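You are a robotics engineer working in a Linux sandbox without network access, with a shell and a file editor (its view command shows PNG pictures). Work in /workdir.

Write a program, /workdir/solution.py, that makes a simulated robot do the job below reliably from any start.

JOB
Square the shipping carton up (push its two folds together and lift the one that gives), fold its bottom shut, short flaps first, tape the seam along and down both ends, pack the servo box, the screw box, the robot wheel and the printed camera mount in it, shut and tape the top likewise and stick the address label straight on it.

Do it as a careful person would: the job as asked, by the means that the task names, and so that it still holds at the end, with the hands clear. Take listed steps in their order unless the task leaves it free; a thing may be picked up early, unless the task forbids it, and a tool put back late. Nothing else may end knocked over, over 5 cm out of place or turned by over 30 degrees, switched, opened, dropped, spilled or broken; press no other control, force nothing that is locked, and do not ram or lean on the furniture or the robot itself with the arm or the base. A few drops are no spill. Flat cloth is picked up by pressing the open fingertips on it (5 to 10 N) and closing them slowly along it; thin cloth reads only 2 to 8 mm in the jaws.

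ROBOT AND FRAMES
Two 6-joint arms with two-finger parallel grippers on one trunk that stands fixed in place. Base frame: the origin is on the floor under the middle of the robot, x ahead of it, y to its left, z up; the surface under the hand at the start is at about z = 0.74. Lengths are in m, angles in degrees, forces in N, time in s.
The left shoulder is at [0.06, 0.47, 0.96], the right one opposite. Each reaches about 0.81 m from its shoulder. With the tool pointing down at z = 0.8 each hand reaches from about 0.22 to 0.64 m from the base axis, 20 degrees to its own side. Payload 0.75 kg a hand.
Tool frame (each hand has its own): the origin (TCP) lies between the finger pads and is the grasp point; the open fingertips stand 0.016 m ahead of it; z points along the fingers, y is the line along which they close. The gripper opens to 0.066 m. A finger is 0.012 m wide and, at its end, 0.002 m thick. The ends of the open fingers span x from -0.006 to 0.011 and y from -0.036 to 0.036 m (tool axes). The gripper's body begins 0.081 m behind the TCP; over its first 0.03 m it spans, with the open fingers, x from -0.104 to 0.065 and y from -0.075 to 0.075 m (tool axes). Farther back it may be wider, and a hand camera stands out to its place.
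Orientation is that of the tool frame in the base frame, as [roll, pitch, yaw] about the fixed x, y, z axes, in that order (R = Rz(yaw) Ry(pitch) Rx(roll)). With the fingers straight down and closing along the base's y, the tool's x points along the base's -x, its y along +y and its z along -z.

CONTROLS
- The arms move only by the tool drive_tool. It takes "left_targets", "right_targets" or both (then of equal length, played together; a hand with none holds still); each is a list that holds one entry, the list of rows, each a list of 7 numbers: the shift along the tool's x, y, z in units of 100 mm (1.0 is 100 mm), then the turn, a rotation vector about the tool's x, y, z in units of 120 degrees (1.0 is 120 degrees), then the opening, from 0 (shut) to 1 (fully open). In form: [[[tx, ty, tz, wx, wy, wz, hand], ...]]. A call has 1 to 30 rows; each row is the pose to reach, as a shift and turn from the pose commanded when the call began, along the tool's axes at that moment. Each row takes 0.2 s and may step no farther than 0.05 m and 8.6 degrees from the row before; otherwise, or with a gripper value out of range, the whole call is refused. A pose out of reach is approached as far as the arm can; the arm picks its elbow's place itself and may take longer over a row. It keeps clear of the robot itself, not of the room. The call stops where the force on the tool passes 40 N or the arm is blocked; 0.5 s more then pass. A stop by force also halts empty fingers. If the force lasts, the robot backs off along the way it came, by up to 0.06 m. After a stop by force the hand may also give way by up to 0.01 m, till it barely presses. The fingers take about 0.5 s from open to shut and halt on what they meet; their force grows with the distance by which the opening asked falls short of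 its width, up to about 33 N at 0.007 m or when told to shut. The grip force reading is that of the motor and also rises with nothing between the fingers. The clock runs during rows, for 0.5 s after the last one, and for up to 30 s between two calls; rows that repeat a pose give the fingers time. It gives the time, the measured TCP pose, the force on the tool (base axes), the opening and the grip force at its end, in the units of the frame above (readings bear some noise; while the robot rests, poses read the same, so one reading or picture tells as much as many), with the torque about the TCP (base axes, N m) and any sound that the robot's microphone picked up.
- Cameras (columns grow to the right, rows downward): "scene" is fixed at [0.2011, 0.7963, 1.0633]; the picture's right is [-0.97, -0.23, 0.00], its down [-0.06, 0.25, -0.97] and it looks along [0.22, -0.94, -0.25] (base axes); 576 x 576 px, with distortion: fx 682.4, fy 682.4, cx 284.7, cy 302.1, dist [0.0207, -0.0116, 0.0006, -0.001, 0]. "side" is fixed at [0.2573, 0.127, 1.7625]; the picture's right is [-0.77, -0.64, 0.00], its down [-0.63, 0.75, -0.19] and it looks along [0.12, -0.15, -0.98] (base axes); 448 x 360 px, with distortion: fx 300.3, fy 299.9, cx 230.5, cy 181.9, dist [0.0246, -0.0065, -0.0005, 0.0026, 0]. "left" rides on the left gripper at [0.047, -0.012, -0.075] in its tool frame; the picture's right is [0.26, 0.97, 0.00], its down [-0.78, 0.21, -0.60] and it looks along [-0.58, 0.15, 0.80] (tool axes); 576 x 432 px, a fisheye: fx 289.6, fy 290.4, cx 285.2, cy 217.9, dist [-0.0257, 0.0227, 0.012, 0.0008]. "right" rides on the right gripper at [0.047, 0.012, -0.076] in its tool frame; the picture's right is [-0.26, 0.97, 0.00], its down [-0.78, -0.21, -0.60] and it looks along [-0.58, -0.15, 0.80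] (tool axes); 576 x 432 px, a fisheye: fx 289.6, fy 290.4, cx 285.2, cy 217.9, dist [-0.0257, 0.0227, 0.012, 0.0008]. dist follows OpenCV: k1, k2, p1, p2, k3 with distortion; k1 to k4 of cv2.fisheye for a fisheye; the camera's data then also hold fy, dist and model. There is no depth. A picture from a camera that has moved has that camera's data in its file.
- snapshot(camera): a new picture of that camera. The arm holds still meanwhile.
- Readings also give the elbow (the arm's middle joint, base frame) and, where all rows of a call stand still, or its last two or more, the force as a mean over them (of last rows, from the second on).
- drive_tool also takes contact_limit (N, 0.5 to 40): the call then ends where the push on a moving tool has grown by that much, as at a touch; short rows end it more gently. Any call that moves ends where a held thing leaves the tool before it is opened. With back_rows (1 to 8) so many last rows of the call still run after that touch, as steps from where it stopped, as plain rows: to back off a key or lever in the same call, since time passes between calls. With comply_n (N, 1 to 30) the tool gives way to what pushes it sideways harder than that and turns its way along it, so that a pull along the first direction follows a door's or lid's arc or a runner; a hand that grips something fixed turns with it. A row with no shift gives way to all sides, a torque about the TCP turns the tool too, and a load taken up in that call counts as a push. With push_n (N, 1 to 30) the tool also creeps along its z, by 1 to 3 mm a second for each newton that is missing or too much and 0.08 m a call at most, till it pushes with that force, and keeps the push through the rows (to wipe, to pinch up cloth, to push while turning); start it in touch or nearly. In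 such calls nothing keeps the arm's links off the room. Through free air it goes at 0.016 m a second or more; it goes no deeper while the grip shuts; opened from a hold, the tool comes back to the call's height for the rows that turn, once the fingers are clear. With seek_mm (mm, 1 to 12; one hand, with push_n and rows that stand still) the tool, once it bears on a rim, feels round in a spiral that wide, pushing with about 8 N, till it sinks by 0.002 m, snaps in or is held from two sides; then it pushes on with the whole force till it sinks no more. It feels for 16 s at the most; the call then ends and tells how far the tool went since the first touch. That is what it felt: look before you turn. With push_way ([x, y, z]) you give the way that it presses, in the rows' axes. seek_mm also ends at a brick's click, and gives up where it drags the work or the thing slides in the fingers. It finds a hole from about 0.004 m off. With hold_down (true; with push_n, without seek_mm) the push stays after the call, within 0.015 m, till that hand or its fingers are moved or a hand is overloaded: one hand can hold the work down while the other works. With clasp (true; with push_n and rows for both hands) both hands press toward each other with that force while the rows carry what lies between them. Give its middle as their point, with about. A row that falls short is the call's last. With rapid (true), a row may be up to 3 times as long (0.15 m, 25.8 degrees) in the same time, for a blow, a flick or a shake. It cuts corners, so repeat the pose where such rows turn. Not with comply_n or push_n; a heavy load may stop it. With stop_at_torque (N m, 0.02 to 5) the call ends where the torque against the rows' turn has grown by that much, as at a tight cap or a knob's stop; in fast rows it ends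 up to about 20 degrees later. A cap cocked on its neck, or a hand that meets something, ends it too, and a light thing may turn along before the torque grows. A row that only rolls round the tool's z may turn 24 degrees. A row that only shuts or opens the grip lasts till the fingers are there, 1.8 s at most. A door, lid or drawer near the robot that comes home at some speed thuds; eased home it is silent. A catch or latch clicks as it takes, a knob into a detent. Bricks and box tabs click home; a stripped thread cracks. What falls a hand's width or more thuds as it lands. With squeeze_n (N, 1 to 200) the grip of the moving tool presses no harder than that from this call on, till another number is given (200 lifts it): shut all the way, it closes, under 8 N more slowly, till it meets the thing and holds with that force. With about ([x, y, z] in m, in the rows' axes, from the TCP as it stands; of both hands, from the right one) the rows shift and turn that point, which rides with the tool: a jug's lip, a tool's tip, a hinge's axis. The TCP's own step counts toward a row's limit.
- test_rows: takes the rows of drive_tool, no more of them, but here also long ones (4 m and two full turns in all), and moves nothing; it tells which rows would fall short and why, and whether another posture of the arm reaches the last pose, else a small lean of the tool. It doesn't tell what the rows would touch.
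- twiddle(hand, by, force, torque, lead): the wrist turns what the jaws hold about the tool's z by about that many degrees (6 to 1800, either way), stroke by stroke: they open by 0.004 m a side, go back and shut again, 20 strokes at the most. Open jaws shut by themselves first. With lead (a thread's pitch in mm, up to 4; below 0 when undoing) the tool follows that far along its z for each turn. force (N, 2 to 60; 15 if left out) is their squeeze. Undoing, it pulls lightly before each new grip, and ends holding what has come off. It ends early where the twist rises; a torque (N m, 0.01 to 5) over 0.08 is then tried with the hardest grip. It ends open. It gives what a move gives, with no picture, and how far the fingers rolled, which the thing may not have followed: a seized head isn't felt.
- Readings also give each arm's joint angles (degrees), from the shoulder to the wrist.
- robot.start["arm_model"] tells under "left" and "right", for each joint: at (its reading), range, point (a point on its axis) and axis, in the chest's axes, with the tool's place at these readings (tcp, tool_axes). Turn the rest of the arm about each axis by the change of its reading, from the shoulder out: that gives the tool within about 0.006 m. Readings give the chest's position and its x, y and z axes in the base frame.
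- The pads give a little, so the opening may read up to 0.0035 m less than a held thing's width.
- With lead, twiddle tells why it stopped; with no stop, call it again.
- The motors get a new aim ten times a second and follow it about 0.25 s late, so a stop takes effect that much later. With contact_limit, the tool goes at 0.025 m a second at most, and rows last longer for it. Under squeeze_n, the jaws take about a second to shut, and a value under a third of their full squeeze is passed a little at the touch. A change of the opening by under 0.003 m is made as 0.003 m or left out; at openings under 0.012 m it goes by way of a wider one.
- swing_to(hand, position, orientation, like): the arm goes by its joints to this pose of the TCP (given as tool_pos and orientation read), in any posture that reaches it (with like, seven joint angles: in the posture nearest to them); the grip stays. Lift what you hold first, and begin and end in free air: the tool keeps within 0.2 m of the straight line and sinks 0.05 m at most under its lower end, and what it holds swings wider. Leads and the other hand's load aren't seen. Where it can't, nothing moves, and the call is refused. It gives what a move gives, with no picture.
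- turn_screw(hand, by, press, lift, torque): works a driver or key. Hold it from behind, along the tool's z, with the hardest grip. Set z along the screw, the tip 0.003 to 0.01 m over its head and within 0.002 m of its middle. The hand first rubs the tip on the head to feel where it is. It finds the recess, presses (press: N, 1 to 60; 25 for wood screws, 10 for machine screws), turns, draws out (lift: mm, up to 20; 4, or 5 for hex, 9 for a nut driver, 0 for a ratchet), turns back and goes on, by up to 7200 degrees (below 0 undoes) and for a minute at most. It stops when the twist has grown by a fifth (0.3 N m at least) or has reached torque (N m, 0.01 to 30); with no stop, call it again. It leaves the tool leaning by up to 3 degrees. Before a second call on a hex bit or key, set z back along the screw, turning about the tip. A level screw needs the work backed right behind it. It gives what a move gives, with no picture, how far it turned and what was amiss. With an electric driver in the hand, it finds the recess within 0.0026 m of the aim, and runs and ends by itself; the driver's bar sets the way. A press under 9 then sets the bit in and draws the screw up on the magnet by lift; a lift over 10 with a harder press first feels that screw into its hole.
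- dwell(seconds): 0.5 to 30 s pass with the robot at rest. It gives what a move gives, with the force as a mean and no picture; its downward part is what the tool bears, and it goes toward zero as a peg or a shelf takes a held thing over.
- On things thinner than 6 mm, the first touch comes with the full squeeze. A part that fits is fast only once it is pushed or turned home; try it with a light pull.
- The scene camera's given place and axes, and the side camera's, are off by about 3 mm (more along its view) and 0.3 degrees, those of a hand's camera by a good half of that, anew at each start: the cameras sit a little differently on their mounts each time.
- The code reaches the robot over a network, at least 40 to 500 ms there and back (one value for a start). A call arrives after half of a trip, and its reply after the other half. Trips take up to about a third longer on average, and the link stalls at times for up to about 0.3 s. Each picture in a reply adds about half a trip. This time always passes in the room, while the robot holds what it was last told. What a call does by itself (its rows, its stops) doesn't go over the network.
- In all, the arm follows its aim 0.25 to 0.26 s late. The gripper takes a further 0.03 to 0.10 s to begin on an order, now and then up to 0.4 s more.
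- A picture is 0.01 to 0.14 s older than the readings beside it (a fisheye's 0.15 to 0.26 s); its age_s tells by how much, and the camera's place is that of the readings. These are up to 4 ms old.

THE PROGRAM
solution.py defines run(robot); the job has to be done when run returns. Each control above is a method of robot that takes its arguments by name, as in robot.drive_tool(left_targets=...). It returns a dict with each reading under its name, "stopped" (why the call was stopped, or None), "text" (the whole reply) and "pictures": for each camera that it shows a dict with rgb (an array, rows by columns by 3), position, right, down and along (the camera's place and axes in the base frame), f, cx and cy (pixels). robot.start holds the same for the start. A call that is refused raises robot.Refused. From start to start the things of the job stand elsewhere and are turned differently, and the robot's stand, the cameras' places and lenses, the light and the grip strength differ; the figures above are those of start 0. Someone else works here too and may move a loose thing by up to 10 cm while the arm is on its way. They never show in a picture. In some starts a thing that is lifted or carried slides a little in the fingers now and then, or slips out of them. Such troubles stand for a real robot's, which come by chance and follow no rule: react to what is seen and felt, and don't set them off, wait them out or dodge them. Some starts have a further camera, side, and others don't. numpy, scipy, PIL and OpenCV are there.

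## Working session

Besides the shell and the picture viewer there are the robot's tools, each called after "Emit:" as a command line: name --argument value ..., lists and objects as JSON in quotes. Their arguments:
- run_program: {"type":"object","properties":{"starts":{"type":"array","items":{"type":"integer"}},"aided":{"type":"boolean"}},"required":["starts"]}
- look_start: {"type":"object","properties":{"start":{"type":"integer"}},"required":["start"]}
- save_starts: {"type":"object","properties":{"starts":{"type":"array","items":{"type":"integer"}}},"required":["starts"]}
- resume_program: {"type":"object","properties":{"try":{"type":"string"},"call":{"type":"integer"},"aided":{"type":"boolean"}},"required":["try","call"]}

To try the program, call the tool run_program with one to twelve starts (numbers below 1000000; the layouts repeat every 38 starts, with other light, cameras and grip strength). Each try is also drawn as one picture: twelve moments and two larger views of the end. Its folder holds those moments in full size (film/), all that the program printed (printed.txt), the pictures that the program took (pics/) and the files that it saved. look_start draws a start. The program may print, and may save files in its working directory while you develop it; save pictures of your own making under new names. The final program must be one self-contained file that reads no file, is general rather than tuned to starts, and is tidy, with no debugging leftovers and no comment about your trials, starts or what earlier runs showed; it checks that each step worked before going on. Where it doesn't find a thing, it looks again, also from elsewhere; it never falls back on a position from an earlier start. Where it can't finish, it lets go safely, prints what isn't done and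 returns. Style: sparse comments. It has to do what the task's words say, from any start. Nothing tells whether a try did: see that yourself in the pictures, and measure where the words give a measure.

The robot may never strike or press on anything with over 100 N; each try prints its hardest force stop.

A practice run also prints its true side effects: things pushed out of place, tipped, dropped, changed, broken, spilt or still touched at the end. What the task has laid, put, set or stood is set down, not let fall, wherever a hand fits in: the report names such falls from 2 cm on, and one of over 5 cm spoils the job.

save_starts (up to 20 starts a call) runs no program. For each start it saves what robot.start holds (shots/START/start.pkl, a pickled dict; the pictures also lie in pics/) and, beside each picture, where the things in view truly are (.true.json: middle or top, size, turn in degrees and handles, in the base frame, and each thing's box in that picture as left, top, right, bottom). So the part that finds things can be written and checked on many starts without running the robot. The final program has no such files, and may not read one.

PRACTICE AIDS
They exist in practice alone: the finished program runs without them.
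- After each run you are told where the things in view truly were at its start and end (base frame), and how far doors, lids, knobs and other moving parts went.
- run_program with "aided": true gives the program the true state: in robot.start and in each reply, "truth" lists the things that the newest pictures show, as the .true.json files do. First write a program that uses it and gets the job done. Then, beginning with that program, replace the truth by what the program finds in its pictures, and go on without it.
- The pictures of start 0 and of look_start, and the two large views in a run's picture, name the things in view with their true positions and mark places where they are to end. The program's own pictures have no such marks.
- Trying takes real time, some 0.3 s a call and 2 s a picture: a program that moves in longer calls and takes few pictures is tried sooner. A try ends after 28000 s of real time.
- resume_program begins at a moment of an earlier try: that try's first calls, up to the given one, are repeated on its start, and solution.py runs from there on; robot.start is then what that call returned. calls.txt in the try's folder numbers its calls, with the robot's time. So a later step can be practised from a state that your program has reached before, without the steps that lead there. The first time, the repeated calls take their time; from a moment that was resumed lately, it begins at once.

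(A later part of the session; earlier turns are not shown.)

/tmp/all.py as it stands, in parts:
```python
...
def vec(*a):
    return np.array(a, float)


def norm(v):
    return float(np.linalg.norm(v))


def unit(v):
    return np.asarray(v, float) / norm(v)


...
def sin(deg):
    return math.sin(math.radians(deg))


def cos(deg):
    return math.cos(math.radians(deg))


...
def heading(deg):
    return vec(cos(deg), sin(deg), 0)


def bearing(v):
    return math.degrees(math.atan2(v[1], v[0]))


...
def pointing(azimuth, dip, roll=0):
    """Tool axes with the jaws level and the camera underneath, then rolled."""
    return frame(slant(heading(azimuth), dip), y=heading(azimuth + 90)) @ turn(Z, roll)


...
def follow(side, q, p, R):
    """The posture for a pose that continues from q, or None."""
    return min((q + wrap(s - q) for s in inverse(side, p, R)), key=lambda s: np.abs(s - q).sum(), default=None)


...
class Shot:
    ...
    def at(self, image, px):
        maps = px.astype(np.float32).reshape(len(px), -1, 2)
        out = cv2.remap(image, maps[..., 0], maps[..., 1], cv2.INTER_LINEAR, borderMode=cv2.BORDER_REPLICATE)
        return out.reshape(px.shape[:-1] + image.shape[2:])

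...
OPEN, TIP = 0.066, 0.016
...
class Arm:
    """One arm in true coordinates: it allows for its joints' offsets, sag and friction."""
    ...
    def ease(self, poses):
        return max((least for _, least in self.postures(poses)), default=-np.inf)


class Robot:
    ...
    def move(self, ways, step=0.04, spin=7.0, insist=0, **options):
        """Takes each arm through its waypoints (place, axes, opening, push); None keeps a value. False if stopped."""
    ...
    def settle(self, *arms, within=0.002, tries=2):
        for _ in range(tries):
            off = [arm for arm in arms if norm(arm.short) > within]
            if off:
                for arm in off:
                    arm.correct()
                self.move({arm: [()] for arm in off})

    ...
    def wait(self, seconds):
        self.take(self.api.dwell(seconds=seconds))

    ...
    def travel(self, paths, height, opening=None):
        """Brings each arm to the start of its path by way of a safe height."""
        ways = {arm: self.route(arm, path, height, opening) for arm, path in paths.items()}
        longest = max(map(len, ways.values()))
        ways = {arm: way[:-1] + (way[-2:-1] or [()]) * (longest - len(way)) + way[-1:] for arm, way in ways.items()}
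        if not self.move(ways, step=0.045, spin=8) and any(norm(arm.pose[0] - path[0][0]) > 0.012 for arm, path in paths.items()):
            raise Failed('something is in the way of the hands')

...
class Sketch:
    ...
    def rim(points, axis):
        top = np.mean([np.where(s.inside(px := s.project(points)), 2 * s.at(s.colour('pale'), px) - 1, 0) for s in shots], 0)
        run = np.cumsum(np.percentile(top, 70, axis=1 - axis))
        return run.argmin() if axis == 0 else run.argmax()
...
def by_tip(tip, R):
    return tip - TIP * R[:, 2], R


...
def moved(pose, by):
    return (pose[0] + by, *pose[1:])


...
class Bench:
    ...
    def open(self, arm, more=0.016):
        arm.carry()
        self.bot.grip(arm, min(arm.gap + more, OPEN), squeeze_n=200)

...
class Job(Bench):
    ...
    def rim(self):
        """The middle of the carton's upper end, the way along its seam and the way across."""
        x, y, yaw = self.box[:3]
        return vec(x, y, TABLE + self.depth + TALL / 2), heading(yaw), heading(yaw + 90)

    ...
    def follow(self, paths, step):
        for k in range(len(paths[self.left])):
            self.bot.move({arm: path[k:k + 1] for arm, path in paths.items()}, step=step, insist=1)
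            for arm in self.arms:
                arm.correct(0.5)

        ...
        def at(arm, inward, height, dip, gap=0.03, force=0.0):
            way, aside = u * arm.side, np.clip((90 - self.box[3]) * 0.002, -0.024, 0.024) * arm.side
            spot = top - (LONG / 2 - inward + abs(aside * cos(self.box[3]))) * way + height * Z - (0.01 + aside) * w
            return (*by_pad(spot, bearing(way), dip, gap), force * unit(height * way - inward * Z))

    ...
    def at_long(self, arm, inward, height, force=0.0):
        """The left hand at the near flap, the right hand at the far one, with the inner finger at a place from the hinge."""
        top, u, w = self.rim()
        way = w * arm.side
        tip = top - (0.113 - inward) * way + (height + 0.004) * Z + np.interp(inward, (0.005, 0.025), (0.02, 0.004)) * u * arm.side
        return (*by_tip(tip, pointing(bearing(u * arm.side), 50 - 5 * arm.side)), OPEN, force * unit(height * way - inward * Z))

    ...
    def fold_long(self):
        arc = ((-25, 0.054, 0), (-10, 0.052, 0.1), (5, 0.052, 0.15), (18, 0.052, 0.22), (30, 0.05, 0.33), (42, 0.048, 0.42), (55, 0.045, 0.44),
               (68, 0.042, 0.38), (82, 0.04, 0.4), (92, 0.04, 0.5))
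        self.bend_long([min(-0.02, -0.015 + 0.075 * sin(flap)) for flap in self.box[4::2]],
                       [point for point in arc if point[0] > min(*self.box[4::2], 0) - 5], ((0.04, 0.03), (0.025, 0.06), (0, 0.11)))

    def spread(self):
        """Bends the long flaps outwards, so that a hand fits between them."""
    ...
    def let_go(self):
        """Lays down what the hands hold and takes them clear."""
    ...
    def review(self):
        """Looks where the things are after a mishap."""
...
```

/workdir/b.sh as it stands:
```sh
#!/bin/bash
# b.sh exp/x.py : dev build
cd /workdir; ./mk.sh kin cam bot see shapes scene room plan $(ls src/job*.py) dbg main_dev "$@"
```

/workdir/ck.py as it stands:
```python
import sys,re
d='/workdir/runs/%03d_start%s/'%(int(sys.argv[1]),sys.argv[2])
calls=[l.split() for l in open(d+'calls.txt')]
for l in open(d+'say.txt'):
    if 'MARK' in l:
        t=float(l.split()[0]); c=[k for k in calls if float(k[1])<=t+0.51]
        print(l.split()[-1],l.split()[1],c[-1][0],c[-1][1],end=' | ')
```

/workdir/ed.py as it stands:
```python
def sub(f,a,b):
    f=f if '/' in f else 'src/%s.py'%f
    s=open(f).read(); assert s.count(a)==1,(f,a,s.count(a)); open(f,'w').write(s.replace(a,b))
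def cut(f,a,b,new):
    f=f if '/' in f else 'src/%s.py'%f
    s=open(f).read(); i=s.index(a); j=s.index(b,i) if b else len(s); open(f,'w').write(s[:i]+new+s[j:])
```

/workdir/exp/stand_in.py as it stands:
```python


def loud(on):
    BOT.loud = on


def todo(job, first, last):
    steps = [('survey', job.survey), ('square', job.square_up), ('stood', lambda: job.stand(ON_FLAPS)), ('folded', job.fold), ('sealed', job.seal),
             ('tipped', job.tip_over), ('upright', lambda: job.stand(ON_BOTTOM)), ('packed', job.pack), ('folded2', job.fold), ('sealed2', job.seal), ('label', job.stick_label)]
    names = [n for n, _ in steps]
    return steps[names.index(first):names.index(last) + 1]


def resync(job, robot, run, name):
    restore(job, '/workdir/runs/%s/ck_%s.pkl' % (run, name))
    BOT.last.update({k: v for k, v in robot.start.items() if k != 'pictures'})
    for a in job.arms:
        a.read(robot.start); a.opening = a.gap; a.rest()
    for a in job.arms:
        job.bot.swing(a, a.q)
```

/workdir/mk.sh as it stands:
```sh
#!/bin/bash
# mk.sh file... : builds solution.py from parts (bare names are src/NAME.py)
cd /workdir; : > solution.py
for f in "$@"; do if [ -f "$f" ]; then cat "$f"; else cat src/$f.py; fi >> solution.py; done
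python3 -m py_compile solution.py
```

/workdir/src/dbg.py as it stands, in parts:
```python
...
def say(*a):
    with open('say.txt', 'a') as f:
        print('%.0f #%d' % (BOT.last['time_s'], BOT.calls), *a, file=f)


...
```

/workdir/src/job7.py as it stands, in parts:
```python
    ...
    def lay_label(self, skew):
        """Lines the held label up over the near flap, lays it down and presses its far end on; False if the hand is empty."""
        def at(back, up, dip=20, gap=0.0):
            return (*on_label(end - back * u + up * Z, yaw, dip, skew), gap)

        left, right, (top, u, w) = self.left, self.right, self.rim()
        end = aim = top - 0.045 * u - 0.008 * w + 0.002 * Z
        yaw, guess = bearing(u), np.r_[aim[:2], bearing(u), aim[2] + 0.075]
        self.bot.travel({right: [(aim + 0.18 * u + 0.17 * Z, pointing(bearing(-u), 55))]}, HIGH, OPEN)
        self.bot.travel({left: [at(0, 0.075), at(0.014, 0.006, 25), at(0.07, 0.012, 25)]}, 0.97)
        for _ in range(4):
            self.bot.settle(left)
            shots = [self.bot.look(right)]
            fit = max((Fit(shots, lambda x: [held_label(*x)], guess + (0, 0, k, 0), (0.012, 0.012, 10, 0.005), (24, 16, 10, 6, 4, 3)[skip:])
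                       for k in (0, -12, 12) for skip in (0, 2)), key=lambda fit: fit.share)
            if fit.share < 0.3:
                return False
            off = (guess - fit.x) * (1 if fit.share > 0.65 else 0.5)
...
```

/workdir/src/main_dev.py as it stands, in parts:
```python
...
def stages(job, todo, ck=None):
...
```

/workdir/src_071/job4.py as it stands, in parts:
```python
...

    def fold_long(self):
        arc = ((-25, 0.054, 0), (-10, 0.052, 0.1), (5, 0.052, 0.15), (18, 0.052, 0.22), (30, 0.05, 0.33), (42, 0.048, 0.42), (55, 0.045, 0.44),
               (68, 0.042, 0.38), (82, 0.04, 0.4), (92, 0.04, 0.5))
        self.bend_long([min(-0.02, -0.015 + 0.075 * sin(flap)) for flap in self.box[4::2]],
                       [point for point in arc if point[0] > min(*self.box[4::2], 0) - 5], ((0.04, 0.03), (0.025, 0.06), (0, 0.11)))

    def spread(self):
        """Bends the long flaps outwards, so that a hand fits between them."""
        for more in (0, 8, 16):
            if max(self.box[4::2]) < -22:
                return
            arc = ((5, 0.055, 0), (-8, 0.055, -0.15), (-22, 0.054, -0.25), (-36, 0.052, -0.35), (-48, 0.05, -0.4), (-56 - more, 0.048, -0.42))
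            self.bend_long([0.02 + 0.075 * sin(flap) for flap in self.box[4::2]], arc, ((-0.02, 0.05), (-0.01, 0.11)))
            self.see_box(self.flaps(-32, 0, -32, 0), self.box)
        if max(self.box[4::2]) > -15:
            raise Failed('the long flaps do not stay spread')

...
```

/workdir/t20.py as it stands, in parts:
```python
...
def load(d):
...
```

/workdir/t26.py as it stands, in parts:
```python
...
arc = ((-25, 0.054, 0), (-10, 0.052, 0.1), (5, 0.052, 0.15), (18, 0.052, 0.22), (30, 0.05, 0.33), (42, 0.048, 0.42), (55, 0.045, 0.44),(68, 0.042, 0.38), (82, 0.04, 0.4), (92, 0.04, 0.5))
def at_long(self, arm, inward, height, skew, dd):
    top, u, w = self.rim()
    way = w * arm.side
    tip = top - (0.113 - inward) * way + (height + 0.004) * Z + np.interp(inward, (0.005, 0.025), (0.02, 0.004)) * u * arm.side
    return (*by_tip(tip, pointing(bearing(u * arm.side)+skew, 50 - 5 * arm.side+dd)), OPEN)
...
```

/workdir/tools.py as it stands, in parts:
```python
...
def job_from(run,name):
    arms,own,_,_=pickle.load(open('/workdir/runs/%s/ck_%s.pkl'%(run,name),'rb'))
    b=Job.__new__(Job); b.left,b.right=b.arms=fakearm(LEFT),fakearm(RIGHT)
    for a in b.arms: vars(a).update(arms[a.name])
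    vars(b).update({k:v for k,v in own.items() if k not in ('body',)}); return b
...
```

```bash
cd /workdir && for s in 3 9 14 13 11 17 20 50 45 48 19; do echo "== $s"; grep -n "MARK upright" -A4 runs/080_start$s/say.txt | cut -c1-150; done; grep -n "MARK tipped" -A6 runs/080_start13/say.txt | cut -c1-200
```

```text
== 3
68:525 #368 MARK upright
69-549 #381 fit 398,-132,-82,92,-35,0,-24,2 share 0.85 (327,-146,792 98) btf=-26 fbf=90 ftf=-32 lw=88 rbf=90
70-549 #381 spread (327,-146,792 98) btf=-26 fbf=90 ftf=-32 lw=88 rbf=90
71-578 #399 pick l servo True (0, 90) 275,162,0 282,164,795
72-587 #405 shift l servo True (0, 90) 275,55,60 279,58,754
== 9
112:709 #543 MARK upright
113-732 #557 fit 351,-143,-82,92,-41,1,-33,3 share 0.88 (277,-154,792 98) btf=-31 ftf=-42 lbf=90 lw=88 rbf=90
114-732 #557 spread (277,-154,792 98) btf=-31 ftf=-42 lbf=90 lw=88 rbf=90
115-761 #574 pick l servo True (0, 90) 326,258,46 327,261,796
116-769 #580 shift l servo True (0, 90) 275,55,30 272,54,754
== 14
80:617 #409 MARK upright
81-641 #423 fit 372,-130,-84,88,-40,-1,-36,3 share 0.82 (292,-138,792 96) btf=-33 fbf=90 ftf=-41 lbf=90 lw=92 rbf=90
82-641 #423 spread (292,-138,792 96) btf=-33 fbf=90 ftf=-41 lbf=90 lw=92 rbf=90
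83-672 #439 pick l servo True (0, 102) 411,254,119 412,254,794
84-681 #444 shift l servo True (0, 102) 275,55,60 275,50,754
== 13
94:612 #451 MARK upright
95-635 #465 fit 420,-137,-80,92,-36,1,-25,-2 share 0.87 (341,-148,792 99) btf=-24 fbf=90 ftf=-35 lw=88 rbf=90
96-635 #465 spread (341,-148,792 99) btf=-24 fbf=90 ftf=-35 lw=88 rbf=90
97-665 #482 pick l servo True (0, 102) 350,159,112 345,166,792
98-673 #488 shift l servo True (0, 102) 330,40,60 329,46,754
== 11
94:763 #496 MARK upright
95-789 #510 fit 408,-139,-78,89,-32,0,-25,0 share 0.88 (333,-156,792 102) btf=-26 fbf=90 ftf=-32 lw=91 rbf=90
96-789 #510 spread (333,-156,792 102) btf=-26 fbf=90 ftf=-32 lw=91 rbf=90
97-817 #524 pick l servo True (0, 90) 343,239,-1 345,240,795
98-828 #529 shift l servo True (0, 90) 325,40,60 328,41,754
== 17
79:558 #408 MARK upright
80-581 #422 fit 413,-135,-79,88,-34,-1,-24,0 share 0.96 (337,-140,792 102) btf=-25 fbf=90 ftf=-32 lw=92 rbf=90
81-581 #422 spread (337,-140,792 102) btf=-25 fbf=90 ftf=-32 lw=92 rbf=90
82-614 #438 pick l servo True (180, 102) 445,78,0 444,86,794
83-628 #445 shift l servo True (180, 102) 325,40,240 324,47,754
== 20
79:676 #424 MARK upright
80-702 #438 fit 414,-133,-80,87,-32,-2,-21,-1 share 0.93 (337,-145,792 100) btf=-21 fbf=90 ftf=-30 lw=92 rbf=90
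81-728 #452 fit 416,-129,-80,88,-40,-1,-36,0 share 0.88 (341,-141,792 100) btf=-37 fbf=90 ftf=-38 lw=92 rbf=90
82-728 #452 spread (341,-141,792 100) btf=-37 fbf=90 ftf=-38 lw=92 rbf=90
83-762 #470 pick l servo True (0, 90) 523,243,0 525,244,793
== 50
88:758 #530 MARK upright
89-782 #544 fit 411,-133,-82,87,-35,1,-24,1 share 0.92 (330,-138,792 98) btf=-26 fbf=90 ftf=-33 lw=92 rbf=90
90-782 #544 spread (330,-138,792 98) btf=-26 fbf=90 ftf=-33 lw=92 rbf=90
91-812 #562 pick l servo True (0, 90) 454,178,-1 449,181,794
92-822 #567 shift l servo True (0, 90) 330,55,60 326,56,754
== 45
82:691 #441 MARK upright
83-717 #455 fit 377,-137,-82,92,-45,0,-33,2 share 0.91 (303,-150,792 99) btf=-34 ftf=-43 lbf=90 lw=88 rbf=90
84-717 #455 spread (303,-150,792 99) btf=-34 ftf=-43 lbf=90 lw=88 rbf=90
85-747 #471 pick l servo True (0, 90) 281,177,-1 283,176,796
86-754 #476 shift l servo True (0, 90) 275,55,0 276,58,754
== 48
82:601 #432 MARK upright
83-624 #446 fit 379,-131,-82,88,-42,1,-32,1 share 0.92 (304,-142,792 98) btf=-31 fbf=90 ftf=-43 lw=92 rbf=90
84-624 #446 spread (304,-142,792 98) btf=-31 fbf=90 ftf=-43 lw=92 rbf=90
85-653 #462 pick l servo True (0, 90) 320,169,62 320,165,795
86-660 #467 shift l servo True (0, 90) 275,55,60 278,52,754
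== 19
87:677 #461 MARK upright
88-701 #475 fit 359,-146,-82,92,-38,-1,-31,2 share 0.82 (282,-161,793 98) btf=-32 ftf=-39 lbf=90 lw=88 rbf=90
89-701 #475 spread (282,-161,793 98) btf=-32 ftf=-39 lbf=90 lw=88 rbf=90
90-732 #490 pick l servo True (0, 90) 350,281,164 357,279,793
91-748 #496 shift l servo True (0, 90) 280,40,60 282,37,754
90:591 #437 MARK tipped
91-612 #451 fit 430,-139,-82,99 share 0.51 (307,-153,792 99) fbf=90 lw=88 rbf=90
92-612 #451 fit 386,-142,-80,92,1,4,1,-1 share 0.79 (307,-153,792 99) fbf=90 lw=88 rbf=90
93-612 #451 stand (307,-153,792 99) fbf=90 lw=88 rbf=90
94-612 #451 MARK upright
95-635 #465 fit 420,-137,-80,92,-36,1,-25,-2 share 0.87 (341,-148,792 99) btf=-24 fbf=90 ftf=-35 lw=88 rbf=90
96-635 #465 spread (341,-148,792 99) btf=-24 fbf=90 ftf=-35 lw=88 rbf=90
```

```bash
cd /workdir && cat ed.py && python3 - <<'E'
from ed import *
cut('job4','    def at_long(','    def fold_long(','''    def at_long(self, arm, skew, inward, height, force=0.0):
        """The left hand at the near flap, the right hand at the far one, with the inner finger at a place from the hinge."""
        top, u, w = self.rim()
        way, azimuth = w * arm.side, bearing(u * arm.side) + skew * arm.side
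        finger = top - (0.08 - inward) * way + (height + 0.004) * Z + np.interp(inward, (0.005, 0.025), (0.02, 0.004)) * u * arm.side
        return (*by_tip(finger - 0.033 * heading(azimuth + 90), pointing(azimuth, 50 - 5 * arm.side)), OPEN, force * unit(height * way - inward * Z))

    def bend_long(self, starts, arc, leave, drift=0.0):
        """Turns both long flaps at once along an arc (angle, radius, torque), against a drift of the carton away from the robot."""
        def path(arm, start, skew):
            spots = [(r * sin(a) - drift * arm.side * (k + 1) / len(arc), r * cos(a), torque / r) for k, (a, r, torque) in enumerate(arc)]
            return [self.at_long(arm, skew, *spot) for spot in [(start, 0.11), (start, 0.05), *spots, *leave]]

        paths = {arm: max((path(arm, start, skew) for skew in (0, 8, 16, 24, 32)), key=lambda path: min(arm.ease(path), 8))
                 for arm, start in zip(self.arms, starts)}
        self.bot.travel(paths, self.height, OPEN)
        self.bot.move({arm: path[1:2] for arm, path in paths.items()}, step=0.03)
        self.bot.settle(*self.arms, within=0.003, tries=1)
        self.follow({arm: path[2:-len(leave)] for arm, path in paths.items()}, 0.015)
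        self.bot.wait(6)
        self.bot.move({arm: path[-len(leave):] for arm, path in paths.items()}, step=0.02, insist=1)

''')
sub('job4',"arc, ((-0.02, 0.05), (-0.01, 0.11)))","arc, ((-0.02, 0.05), (-0.01, 0.11)),\n                           np.interp(self.box[0], (0.32, 0.39), (0.01, 0.03)))")
sub('job7',"at(0.07, 0.012, 25)]}, 0.97)","at(0.07, 0.012, 25)]}, 0.99)")
E
grep -n "at_long" src/*.py; python3 ck.py 080 13; python3 ck.py 080 45; python3 ck.py 080 20
```

```text
def sub(f,a,b):
    f=f if '/' in f else 'src/%s.py'%f
    s=open(f).read(); assert s.count(a)==1,(f,a,s.count(a)); open(f,'w').write(s.replace(a,b))
def cut(f,a,b,new):
    f=f if '/' in f else 'src/%s.py'%f
    s=open(f).read(); i=s.index(a); j=s.index(b,i) if b else len(s); open(f,'w').write(s[:i]+new+s[j:])
src/job4.py:58:    def at_long(self, arm, skew, inward, height, force=0.0):
src/job4.py:69:            return [self.at_long(arm, skew, *spot) for spot in [(start, 0.11), (start, 0.05), *spots, *leave]]
survey #14 14 16.7 | square #155 155 215.7 | stood #168 168 236.2 | folded #229 228 340.5 | sealed #408 408 549.5 | tipped #437 437 591.5 | upright #451 451 612.3 | packed #699 699 988.2 | failed_folded2 #734 734 1049.6 | survey #14 13 19.2 | square #151 150 251.4 | stood #163 162 273.3 | folded #217 217 372.5 | sealed #399 398 620.2 | tipped #428 427 668.5 | upright #441 439 691.4 | packed #671 671 1079.7 | folded2 #724 723 1175.3 | sealed2 #919 918 1443.5 | failed_label #936 936 1481.0 | survey #14 13 20.4 | square #123 122 197.4 | stood #134 134 219.3 | folded #186 186 320.3 | sealed #381 381 602.2 | tipped #410 410 652.5 | upright #424 423 676.2 | packed #679 678 1128.3 | failed_folded2 #726 725 1224.4 | 
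```

```bash
cd /workdir && python3 - <<'E'
from ed import *
sub('job4','''            spots = [(r * sin(a) - drift * arm.side * (k + 1) / len(arc), r * cos(a), torque / r) for k, (a, r, torque) in enumerate(arc)]
            return [self.at_long(arm, skew, *spot) for spot in [(start, 0.11), (start, 0.05), *spots, *leave]]
''','''            turning = [moved(self.at_long(arm, skew, r * sin(a), r * cos(a), torque / r), -drift * (k + 1) / len(arc) * self.rim()[2])
                       for k, (a, r, torque) in enumerate(arc)]
            return [self.at_long(arm, skew, start, up) for up in (0.11, 0.05)] + turning + [self.at_long(arm, skew, *spot) for spot in leave]
''')
E
cat src/dbg.py | sed -n 1,100p | grep -n "def mark" -A22; cat ck.py
```

```text
65:def mark(job, name):
66-    arms = {a.name: dict(vars(a)) for a in job.arms}
67-    own = {k: v for k, v in vars(job).items() if k not in ('bot', 'left', 'right', 'arms', 'held')}
68-    _pickle.dump((arms, own, BOT.calls, BOT.last), open('ck_%s.pkl' % name, 'wb'))
69-    say('MARK', name)
70-
71-
72-def restore(job, path):
73-    arms, own, BOT.calls, BOT.last = _pickle.load(open(path, 'rb'))
74-    for a in job.arms:
75-        vars(a).update(arms[a.name])
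76-    for a in job.arms:
77-        vars(a).setdefault('width', 0.0); vars(a).setdefault('origin', None)
78-    if 'taped' not in own:
79-        name = path.split('ck_')[1][:-4]
80-        own = {k: v for k, v in own.items() if k not in ('flat', 'height', 'body')}
81-        own['taped'] = name not in ('survey', 'square', 'stood', 'folded')
82-        own['box' if name in ('survey', 'square', 'tipped') else 'tube'] = None
83-    vars(job).update(own)
84-
85-
86-def state():
87-    T = truth()
import sys,re
d='/workdir/runs/%03d_start%s/'%(int(sys.argv[1]),sys.argv[2])
calls=[l.split() for l in open(d+'calls.txt')]
for l in open(d+'say.txt'):
    if 'MARK' in l:
        t=float(l.split()[0]); c=[k for k in calls if float(k[1])<=t+0.51]
        print(l.split()[-1],l.split()[1],c[-1][0],c[-1][1],end=' | ')
```

```bash
cd /workdir && cat >> exp/stand_in.py <<'E'


def auto(robot, last='label', tweak=None):
    import glob, os
    job = Job(robot); best = []
    for f in sorted(glob.glob('/workdir/runs/*/say.txt'))[::-1][:80]:
        for l in open(f):
            w = l.split()
            if len(w) > 3 and w[2] == 'MARK' and abs(float(w[0]) - robot.start['time_s']) < 12:
                r = _pickle.load(open(os.path.dirname(f) + '/ck_%s.pkl' % w[3], 'rb'))[3]
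                best.append((norm(vec(*r['left_tool_pos']) - robot.start['left_tool_pos']) + norm(vec(*r['right_tool_pos']) - robot.start['right_tool_pos']) + abs(float(w[0]) - robot.start['time_s']) / 1000, f.split('/')[-2], w[3]))
    _, run, name = min(best)
    say('RESUME', run, name, '%.4f' % _)
    resync(job, robot, run, name)
    if tweak: tweak(job)
    steps = todo(job, 'survey', last); names = [n for n, _ in steps]
    if name.startswith('failed_'):
        job.let_go(); job.review()
    stages(job, steps[names.index(name[7:]) if name.startswith('failed_') else names.index(name) + 1:])
E
cat > exp/r2.py <<'E'


def run(robot):
    auto(robot)
E
./b.sh exp/stand_in.py exp/r2.py
```

```text
(no output)
```

Emit:
resume_program --try "080_start45" --call 918 --aided true

```text
start 45: the program ran to its end; ended at 1551 s after 51 calls; force stops 0; side effects: none; picture: runs/081_start45/film.png
truly, at the start (base frame, m): shipping carton middle [0.399, -0.148, 0.742], turned -68.0 degrees; servo box middle [0.302, 0.04, 0.754], turned 161.0 degrees; shipping carton inside top [0.357, -0.164, 0.818], turned -68.0 degrees; screw box middle [0.402, 0.144, 0.756], turned -20.0 degrees; robot wheel middle [0.409, 0.03, 0.751], turned 21.0 degrees; printed camera mount middle [0.565, 0.007, 0.757], turned -36.0 degrees; address label middle [0.559, 0.131, 0.815], turned -65.0 degrees; shipping carton back wall middle [0.454, -0.287, 0.751], turned to 178.0 degrees (shut 90.0, open 0.0); shipping carton back bottom flap middle [0.372, -0.32, 0.751], turned to 0.0 degrees (shut 90.0, open 0.0); shipping carton right bottom flap middle [0.387, -0.346, 0.744], turned to -0.0 degrees (shut 90.0, open 0.0); shipping carton back top flap middle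 [0.537, -0.254, 0.751], turned to 0.0 degrees (shut 90.0, open 0.0); shipping carton right top flap middle [0.544, -0.283, 0.744], turned to -0.0 degrees (shut 90.0, open 0.0); red tape gun middle [0.417, -0.477, 0.769], turned 11.0 degrees; shipping carton left wall middle [0.387, -0.12, 0.748], turned to 2.0 degrees (shut 90.0, open 0.0); shipping carton left top flap middle [0.466, -0.088, 0.748], turned to 0.0 degrees (shut 90.0, open 0.0); leaflet middle [0.725, -0.276, 0.873], turned -80.0 degrees
truly, at the end (base frame, m): shipping carton middle [0.431, -0.139, 0.792], turned -95.0 degrees; servo box middle [0.317, -0.154, 0.76], turned -93.0 degrees; shipping carton inside top [0.355, -0.132, 0.748], turned -95.0 degrees; screw box middle [0.393, -0.161, 0.762], turned -93.0 degrees; robot wheel middle [0.393, -0.09, 0.758], turned 133.0 degrees; printed camera mount middle [0.322, -0.097, 0.765], turned -5.0 degrees; address label middle [0.321, -0.132, 0.845], turned 175.0 degrees; shipping carton right top flap middle [0.348, -0.203, 0.839], turned to 89.9 degrees (shut 90.0, open 0.0); shipping carton right wall middle [0.346, -0.241, 0.792], turned to 87.8 degrees (shut 90.0, open 0.0); shipping carton back top flap middle [0.316, -0.134, 0.843], turned to 90.2 degrees (shut 90.0, open 0.0); shipping carton front top flap middle [0.393, -0.135, 0.843], turned to 90.2 degrees (shut 90.0, open 0.0); red tape gun middle [0.424, -0.448, 0.769], turned 14.0 degrees; shipping carton back wall middle [0.278, -0.131, 0.792], turned to 92.2 degrees (shut 90.0, open 0.0); shipping carton left top flap middle [0.362, -0.067, 0.839], turned to 89.9 degrees (shut 90.0, open 0.0); shipping carton back bottom flap middle [0.316, -0.134, 0.742], turned to 90.0 degrees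 (shut 90.0, open 0.0); shipping carton front bottom flap middle [0.393, -0.135, 0.742], turned to 90.0 degrees (shut 90.0, open 0.0)
truly, parts that move: shipping carton back wall turns from 90 (shut) to 0 (open) degrees: 178 at the start, 45 to 178 on the way, 92.2 at the end; shipping carton back bottom flap turns from 90 (shut) to 0 (open) degrees: 0 at the start, -11 to 90.3 on the way, 90 at the end; shipping carton right bottom flap turns from 90 (shut) to 0 (open) degrees: -0 at the start, -0 to 152.8 on the way, 89.7 at the end; shipping carton back top flap turns from 90 (shut) to 0 (open) degrees: 0 at the start, -60.6 to 90.3 on the way, 90.2 at the end; shipping carton right top flap turns from 90 (shut) to 0 (open) degrees: -0 at the start, -0 to 148.4 on the way, 89.9 at the end; shipping carton left wall turns from 90 (shut) to 0 (open) degrees: 2 at the start, 2 to 135 on the way, 87.8 at the end; shipping carton left top flap turns from 90 (shut) to 0 (open) degrees: 0 at the start, 0 to 150.9 on the way, 89.9 at the end; shipping carton left bottom flap turns from 90 (shut) to 0 (open) degrees: 0 at the start, 0 to 172 on the way, 89.7 at the end
```

```bash
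cd /workdir; ls runs | tail -3; cat runs/081*/say.txt | cut -c1-200
```

```text
080_start62
080_start9
081_start45
1444 #0 RESUME 080_start45 sealed2 0.0015
1475 #933 take_label 0 label -257,151,34 yaw -62 [0.848, 0.906]
1511 #951 lay_label True label 2,-34,3 yaw 0 [0.845, 0.847]
1534 #959 smooth_label None label 3,-33,2 yaw 0 [0.845, 0.845]
1538 #962 fit 353,-136,-95,93,87,102,90,90 share 0.89 (431,-139,792 -95) bbf=90 btf=90 ftf=90 lbf=90 ltf=90 lw=88 rtf=90
1538 #962 MARK label
```

```bash
cd /workdir && cat > t27.py <<'E'
from tools import *
import time
class Fake:
    def __getattr__(s,n): return lambda *a,**k: True
    def travel(s,paths,*a): print({a.name:(round(a.ease(p)),round(bearing(p[0][1][:,2]))) for a,p in paths.items()})
b=job_from('080_start13','packed'); b.bot=Fake()
Arm.correct=lambda *a:None
t=time.time(); b.fold_long(); print(time.time()-t)
b.box[0]=0.38; b.box[4::2]=0; b.see_box=lambda *g:setattr(b,'box',g[0]); b.spread(); b.fold_long()
E
python3 t27.py; cat > exp/r1.py <<'E'


def run(robot):
    job = Job(robot)
    stages(job, todo(job, 'survey', 'label'))
E
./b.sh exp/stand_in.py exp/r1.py
```

```text
{'left': (20, -82), 'right': (17, 82)}
0.021172046661376953
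{'left': (17, -82), 'right': (30, 98)}
{'left': (18, -82), 'right': (21, 98)}
```

```bash
cd /workdir && for s in 50 9 13 20; do echo == $s; sed -n '/MARK survey/,/MARK square/p' runs/080_start$s/say.txt | grep -v "pick\|shift" | cut -c1-170 | tail -22 | grep -v "^.* fit .*share 0.[0-5]"; done
```

```text
== 50
20 #14 MARK survey
81 #57 fit 423,-157,-90 share 0.96 (420,-156,742 -90) lw=2
90 #61 drag
92 #64 fit 406,-150,-89 share 0.96 (403,-149,742 -89) lw=2
123 #90 bend
127 #93 fit 408,-148,-89,2 share 0.98 (405,-146,742 -89) lw=2
130 #96 fit 408,-148,-89 share 0.96 (405,-146,742 -89) lw=2
177 #125 bend
181 #128 fit 401,-163,-86,2 share 0.96 (398,-161,742 -86) lw=2
184 #131 fit 402,-163,-86 share 0.95 (398,-161,742 -86) lw=2
215 #157 bend
219 #160 fit 402,-161,-86,2 share 0.97 (399,-159,742 -86) lw=2
222 #163 fit 403,-161,-87 share 0.96 (399,-159,742 -86) lw=2
252 #188 bend
257 #191 fit 403,-161,-86,2 share 0.97 (401,-159,742 -86) lw=2
260 #194 fit 404,-161,-86 share 0.96 (401,-159,742 -86) lw=2
310 #226 bend
314 #229 fit 412,-154,-88,81 share 0.87 (409,-150,742 -88) lw=80
314 #229 MARK square
== 9
17 #14 MARK survey
51 #41 fit 408,-140,-112 share 0.96 (409,-137,742 -111) lw=2
60 #45 drag
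62 #48 fit 388,-148,-94 share 0.96 (389,-147,742 -93) lw=2
87 #72 STOP stopped in row 3 (right hand): the arm was blocked; the commanded pose is now the measured
90 #74 STOP stopped in row 3 (right hand): the arm was blocked; the commanded pose is now the measured
91 #75 STOP stopped in row 2 (right hand): the arm was blocked; the commanded pose is now the measured
92 #76 STOP stopped in row 2 (right hand): the arm was blocked; the commanded pose is now the measured
94 #77 STOP stopped in row 7 (right hand): the arm was blocked; the commanded pose is now the measured
96 #78 STOP stopped in row 2 (right hand): the force on the tool passed its limit at 41 N (the reading
97 #79 STOP stopped in row 2 (right hand): the arm was blocked; the commanded pose is now the measured
100 #80 STOP stopped in row 13 (left hand): the arm was blocked; the commanded pose is now the measured
115 #84 bend
119 #87 fit 386,-139,-75,28 share 0.97 (388,-137,742 -75) lw=28
156 #108 bend
160 #111 fit 394,-148,-75,89 share 0.93 (394,-144,742 -75) lw=88
160 #111 MARK square
== 13
17 #14 MARK survey
106 #72 fit 550,-182,-101 share 0.94 (548,-178,742 -101) lw=2
118 #76 drag
122 #79 fit 444,-142,-105 share 0.79 (442,-136,742 -105) lw=2
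124 #82 fit 443,-141,-105 share 0.88 (442,-136,742 -105) lw=2
132 #86 drag
134 #89 fit 408,-134,-96 share 0.93 (407,-131,742 -95) lw=2
161 #115 bend
165 #118 fit 408,-129,-96,3 share 0.89 (407,-126,742 -95) lw=2
167 #121 fit 408,-132,-96 share 0.90 (407,-126,742 -95) lw=2
212 #152 bend
216 #155 fit 416,-123,-96,77 share 0.81 (414,-119,742 -96) lw=78
216 #155 MARK square
== 20
20 #14 MARK survey
86 #52 fit 419,-192,-77 share 0.78 (421,-193,742 -77) lw=2
96 #56 drag
98 #59 fit 397,-154,-84 share 0.81 (398,-155,742 -84) lw=2
134 #85 bend
138 #88 fit 398,-151,-85,3 share 0.90 (399,-153,742 -84) lw=2
142 #91 fit 399,-153,-85 share 0.80 (399,-153,742 -84) lw=2
193 #120 bend
197 #123 fit 408,-141,-87,78 share 0.78 (410,-143,742 -87) lw=78
197 #123 MARK square
```

Emit:
run_program --starts '[15,23,25,26,27,28,29,31,32,33,34,35]' --aided true

```text
start 15: the program ran to its end; ended at 1494 s after 906 calls; force stops 0; side effects: none; picture: runs/082_start15/film.png
truly, at the start (base frame, m): shipping carton middle [0.412, -0.117, 0.742], turned -66.0 degrees; servo box middle [0.337, 0.088, 0.754], turned -45.0 degrees; shipping carton inside top [0.371, -0.135, 0.818], turned -66.0 degrees; screw box middle [0.43, 0.182, 0.756], turned -2.0 degrees; robot wheel middle [0.459, 0.084, 0.751], turned -142.0 degrees; printed camera mount middle [0.545, 0.285, 0.757], turned 28.0 degrees; address label middle [0.578, 0.15, 0.815], turned -109.0 degrees; shipping carton left bottom flap middle [0.322, -0.124, 0.748], turned to 0.0 degrees (shut 90.0, open 0.0); shipping carton front bottom flap middle [0.331, -0.153, 0.742], turned to 0.0 degrees (shut 90.0, open 0.0); shipping carton left wall middle [0.4, -0.09, 0.748], turned to 2.0 degrees (shut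 90.0, open 0.0); shipping carton back bottom flap middle [0.391, -0.29, 0.751], turned to 0.0 degrees (shut 90.0, open 0.0); shipping carton back wall middle [0.473, -0.255, 0.751], turned to 178.0 degrees (shut 90.0, open 0.0); shipping carton right bottom flap middle [0.407, -0.316, 0.744], turned to -0.0 degrees (shut 90.0, open 0.0); shipping carton right wall middle [0.485, -0.282, 0.744], turned to 2.0 degrees (shut 90.0, open 0.0); shipping carton left top flap middle [0.478, -0.056, 0.748], turned to 0.0 degrees (shut 90.0, open 0.0); shipping carton front top flap middle [0.493, -0.082, 0.742], turned to 0.0 degrees (shut 90.0, open 0.0)
truly, at the end (base frame, m): shipping carton middle [0.453, -0.14, 0.792], turned -99.0 degrees; servo box middle [0.338, -0.148, 0.76], turned -97.0 degrees; shipping carton inside top [0.378, -0.127, 0.748], turned -99.0 degrees; screw box middle [0.411, -0.153, 0.762], turned 83.0 degrees; robot wheel middle [0.417, -0.089, 0.758], turned -90.0 degrees; printed camera mount middle [0.346, -0.086, 0.765], turned 176.0 degrees; address label middle [0.344, -0.126, 0.846], turned 171.0 degrees; shipping carton right top flap middle [0.365, -0.197, 0.839], turned to 89.9 degrees (shut 90.0, open 0.0); shipping carton right wall middle [0.36, -0.235, 0.792], turned to 87.8 degrees (shut 90.0, open 0.0); shipping carton back top flap middle [0.338, -0.126, 0.843], turned to 90.2 degrees (shut 90.0, open 0.0); shipping carton front top flap middle [0.416, -0.133, 0.843], turned to 90.2 degrees (shut 90.0, open 0.0); shipping carton back wall middle [0.301, -0.12, 0.792], turned to 92.2 degrees (shut 90.0, open 0.0); shipping carton left top flap middle [0.389, -0.062, 0.837], turned to 92.9 degrees (shut 90.0, open 0.0); shipping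 carton back bottom flap middle [0.338, -0.126, 0.742], turned to 90.0 degrees (shut 90.0, open 0.0); shipping carton front bottom flap middle [0.416, -0.133, 0.742], turned to 90.0 degrees (shut 90.0, open 0.0); red tape gun middle [0.511, -0.549, 0.769], turned 2.0 degrees
truly, parts that move: shipping carton left bottom flap turns from 90 (shut) to 0 (open) degrees: 0 at the start, 0 to 152.7 on the way, 89.7 at the end; shipping carton front bottom flap turns from 90 (shut) to 0 (open) degrees: 0 at the start, 0 to 90.3 on the way, 90 at the end; shipping carton left wall turns from 90 (shut) to 0 (open) degrees: 2 at the start, 2 to 135 on the way, 87.8 at the end; shipping carton back bottom flap turns from 90 (shut) to 0 (open) degrees: 0 at the start, -10.3 to 90.4 on the way, 90 at the end; shipping carton back wall turns from 90 (shut) to 0 (open) degrees: 178 at the start, 45 to 178 on the way, 92.2 at the end; shipping carton right bottom flap turns from 90 (shut) to 0 (open) degrees: -0 at the start, -0 to 153.4 on the way, 89.7 at the end; shipping carton right wall turns from 90 (shut) to 0 (open) degrees: 2 at the start, 2 to 135 on the way, 87.8 at the end; shipping carton left top flap turns from 90 (shut) to 0 (open) degrees: 0 at the start, 0 to 157.5 on the way, 92.9 at the end

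start 23: the program ran to its end; ended at 564 s after 300 calls; force stops 3, the hardest at 51 N; side effects: none; picture: runs/082_start23/film.png
truly, at the start (base frame, m): shipping carton middle [0.414, -0.061, 0.742], turned -85.0 degrees; servo box middle [0.309, 0.119, 0.754], turned -74.0 degrees; shipping carton inside top [0.37, -0.065, 0.818], turned -85.0 degrees; screw box middle [0.318, 0.368, 0.756], turned 169.0 degrees; robot wheel middle [0.467, 0.16, 0.751], turned -154.0 degrees; printed camera mount middle [0.411, 0.317, 0.757], turned -152.0 degrees; address label middle [0.597, 0.198, 0.815], turned -120.0 degrees; shipping carton left bottom flap middle [0.327, -0.038, 0.748], turned to 0.0 degrees (shut 90.0, open 0.0); shipping carton front bottom flap middle [0.326, -0.069, 0.742], turned to 0.0 degrees (shut 90.0, open 0.0); shipping carton left wall middle [0.411, -0.031, 0.748], turned to 2.0 degrees (shut 90.0, open 0.0); shipping carton back bottom flap middle [0.339, -0.218, 0.751], turned to 0.0 degrees (shut 90.0, open 0.0); shipping carton back wall middle [0.428, -0.21, 0.751], turned to 178.0 degrees (shut 90.0, open 0.0); shipping carton left top flap middle [0.496, -0.023, 0.748], turned to 0.0 degrees (shut 90.0, open 0.0); shipping carton right bottom flap middle [0.346, -0.248, 0.744], turned to -0.0 degrees (shut 90.0, open 0.0); shipping carton front top flap middle [0.503, -0.053, 0.742], turned to 0.0 degrees (shut 90.0, open 0.0); shipping carton right wall middle [0.43, -0.24, 0.744], turned to 2.0 degrees (shut 90.0, open 0.0)
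truly, at the end (base frame, m): shipping carton middle [0.221, 0.225, 0.866], turned -73.0 degrees; servo box middle [0.252, 0.397, 0.754], turned -78.0 degrees; shipping carton inside top [0.295, 0.247, 0.911], turned -73.0 degrees; screw box middle [0.313, 0.395, 0.756], turned -165.0 degrees; robot wheel middle [0.501, 0.242, 0.751], turned 162.0 degrees; printed camera mount middle [0.411, 0.317, 0.757], turned -152.0 degrees; address label middle [0.597, 0.198, 0.815], turned -120.0 degrees; shipping carton right bottom flap middle [0.332, 0.125, 0.944], turned to -37.0 degrees (shut 90.0, open 0.0); shipping carton left bottom flap middle [0.273, 0.324, 0.938], turned to 49.6 degrees (shut 90.0, open 0.0); shipping carton front bottom flap middle [0.221, 0.225, 0.955], turned to -1.4 degrees (shut 90.0, open 0.0); shipping carton back bottom flap middle [0.368, 0.274, 0.955], turned to -1.4 degrees (shut 90.0, open 0.0); shipping carton right wall middle [0.325, 0.147, 0.866], turned to 91.8 degrees (shut 90.0, open 0.0); shipping carton left wall middle [0.263, 0.352, 0.866], turned to 91.8 degrees (shut 90.0, open 0.0); shipping carton back wall middle [0.367, 0.274, 0.866], turned to 88.2 degrees (shut 90.0, open 0.0); shipping carton right top flap middle [0.325, 0.147, 0.782], turned to -0.0 degrees (shut 90.0, open 0.0); shipping carton left top flap middle [0.263, 0.352, 0.782], turned to -0.1 degrees (shut 90.0, open 0.0)
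truly, parts that move: shipping carton left bottom flap turns from 90 (shut) to 0 (open) degrees: 0 at the start, 0 to 84.8 on the way, 49.6 at the end; shipping carton front bottom flap turns from 90 (shut) to 0 (open) degrees: 0 at the start, -5.6 to 0.3 on the way, -1.4 at the end; shipping carton left wall turns from 90 (shut) to 0 (open) degrees: 2 at the start, 2 to 135 on the way, 91.8 at the end; shipping carton back bottom flap turns from 90 (shut) to 0 (open) degrees: 0 at the start, -9.8 to 1.6 on the way, -1.4 at the end; shipping carton back wall turns from 90 (shut) to 0 (open) degrees: 178 at the start, 45 to 178 on the way, 88.2 at the end; shipping carton left top flap turns from 90 (shut) to 0 (open) degrees: 0 at the start, -0.1 to 1.4 on the way, -0.1 at the end; shipping carton right bottom flap turns from 90 (shut) to 0 (open) degrees: -0 at the start, -69.7 to 28.3 on the way, -37 at the end; shipping carton front top flap turns from 90 (shut) to 0 (open) degrees: 0 at the start, -3.7 to 4.1 on the way, 0.1 at the end
FAILED Failed('the right hand cannot reach [0.33 0.1  1.04]')

start 25: the program ran to its end; ended at 1706 s after 1020 calls; force stops 1, the hardest at 40 N; side effects: none; picture: runs/082_start25/film.png
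truly, at the start (base frame, m): shipping carton middle [0.416, -0.053, 0.742], turned -69.0 degrees; servo box middle [0.367, 0.147, 0.754], turned -55.0 degrees; shipping carton inside top [0.375, -0.069, 0.818], turned -69.0 degrees; screw box middle [0.338, 0.317, 0.756], turned 20.0 degrees; robot wheel middle [0.473, 0.188, 0.751], turned 117.0 degrees; printed camera mount middle [0.52, 0.28, 0.757], turned -62.0 degrees; address label middle [0.627, 0.164, 0.815], turned -100.0 degrees; shipping carton left bottom flap middle [0.326, -0.056, 0.748], turned to 0.0 degrees (shut 90.0, open 0.0); shipping carton front bottom flap middle [0.334, -0.085, 0.742], turned to 0.0 degrees (shut 90.0, open 0.0); shipping carton left wall middle [0.406, -0.025, 0.748], turned to 2.0 degrees (shut 90.0, open 0.0); shipping carton back bottom flap middle [0.388, -0.225, 0.751], turned to 0.0 degrees (shut 90.0, open 0.0); shipping carton left top flap middle [0.485, 0.006, 0.748], turned to 0.0 degrees (shut 90.0, open 0.0); shipping carton front top flap middle [0.499, -0.021, 0.742], turned to 0.0 degrees (shut 90.0, open 0.0); shipping carton back wall middle [0.471, -0.193, 0.751], turned to 178.0 degrees (shut 90.0, open 0.0); shipping carton right bottom flap middle [0.402, -0.252, 0.744], turned to -0.0 degrees (shut 90.0, open 0.0); shipping carton right wall middle [0.482, -0.221, 0.744], turned to 2.0 degrees (shut 90.0, open 0.0)
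truly, at the end (base frame, m): shipping carton middle [0.457, -0.153, 0.792], turned -99.0 degrees; shipping carton inside top [0.381, -0.141, 0.748], turned -99.0 degrees; screw box middle [0.414, -0.164, 0.762], turned 80.0 degrees; robot wheel middle [0.422, -0.099, 0.758], turned -101.0 degrees; printed camera mount middle [0.351, -0.095, 0.765], turned -6.0 degrees; address label middle [0.348, -0.136, 0.845], turned 172.0 degrees; shipping carton right top flap middle [0.373, -0.206, 0.839], turned to 90.0 degrees (shut 90.0, open 0.0); shipping carton right wall middle [0.366, -0.244, 0.792], turned to 92.3 degrees (shut 90.0, open 0.0); shipping carton back top flap middle [0.344, -0.129, 0.843], turned to 90.2 degrees (shut 90.0, open 0.0); shipping carton front top flap middle [0.42, -0.147, 0.843], turned to 90.3 degrees (shut 90.0, open 0.0); shipping carton back wall middle [0.306, -0.123, 0.792], turned to 87.7 degrees (shut 90.0, open 0.0); shipping carton left top flap middle [0.391, -0.07, 0.839], turned to 90.0 degrees (shut 90.0, open 0.0); shipping carton back bottom flap middle [0.344, -0.129, 0.742], turned to 90.0 degrees (shut 90.0, open 0.0); red tape gun middle [0.547, -0.409, 0.769], turned 30.0 degrees; shipping carton front bottom flap middle [0.42, -0.147, 0.742], turned to 90.0 degrees (shut 90.0, open 0.0); shipping carton left wall middle [0.398, -0.032, 0.792], turned to 92.3 degrees (shut 90.0, open 0.0)
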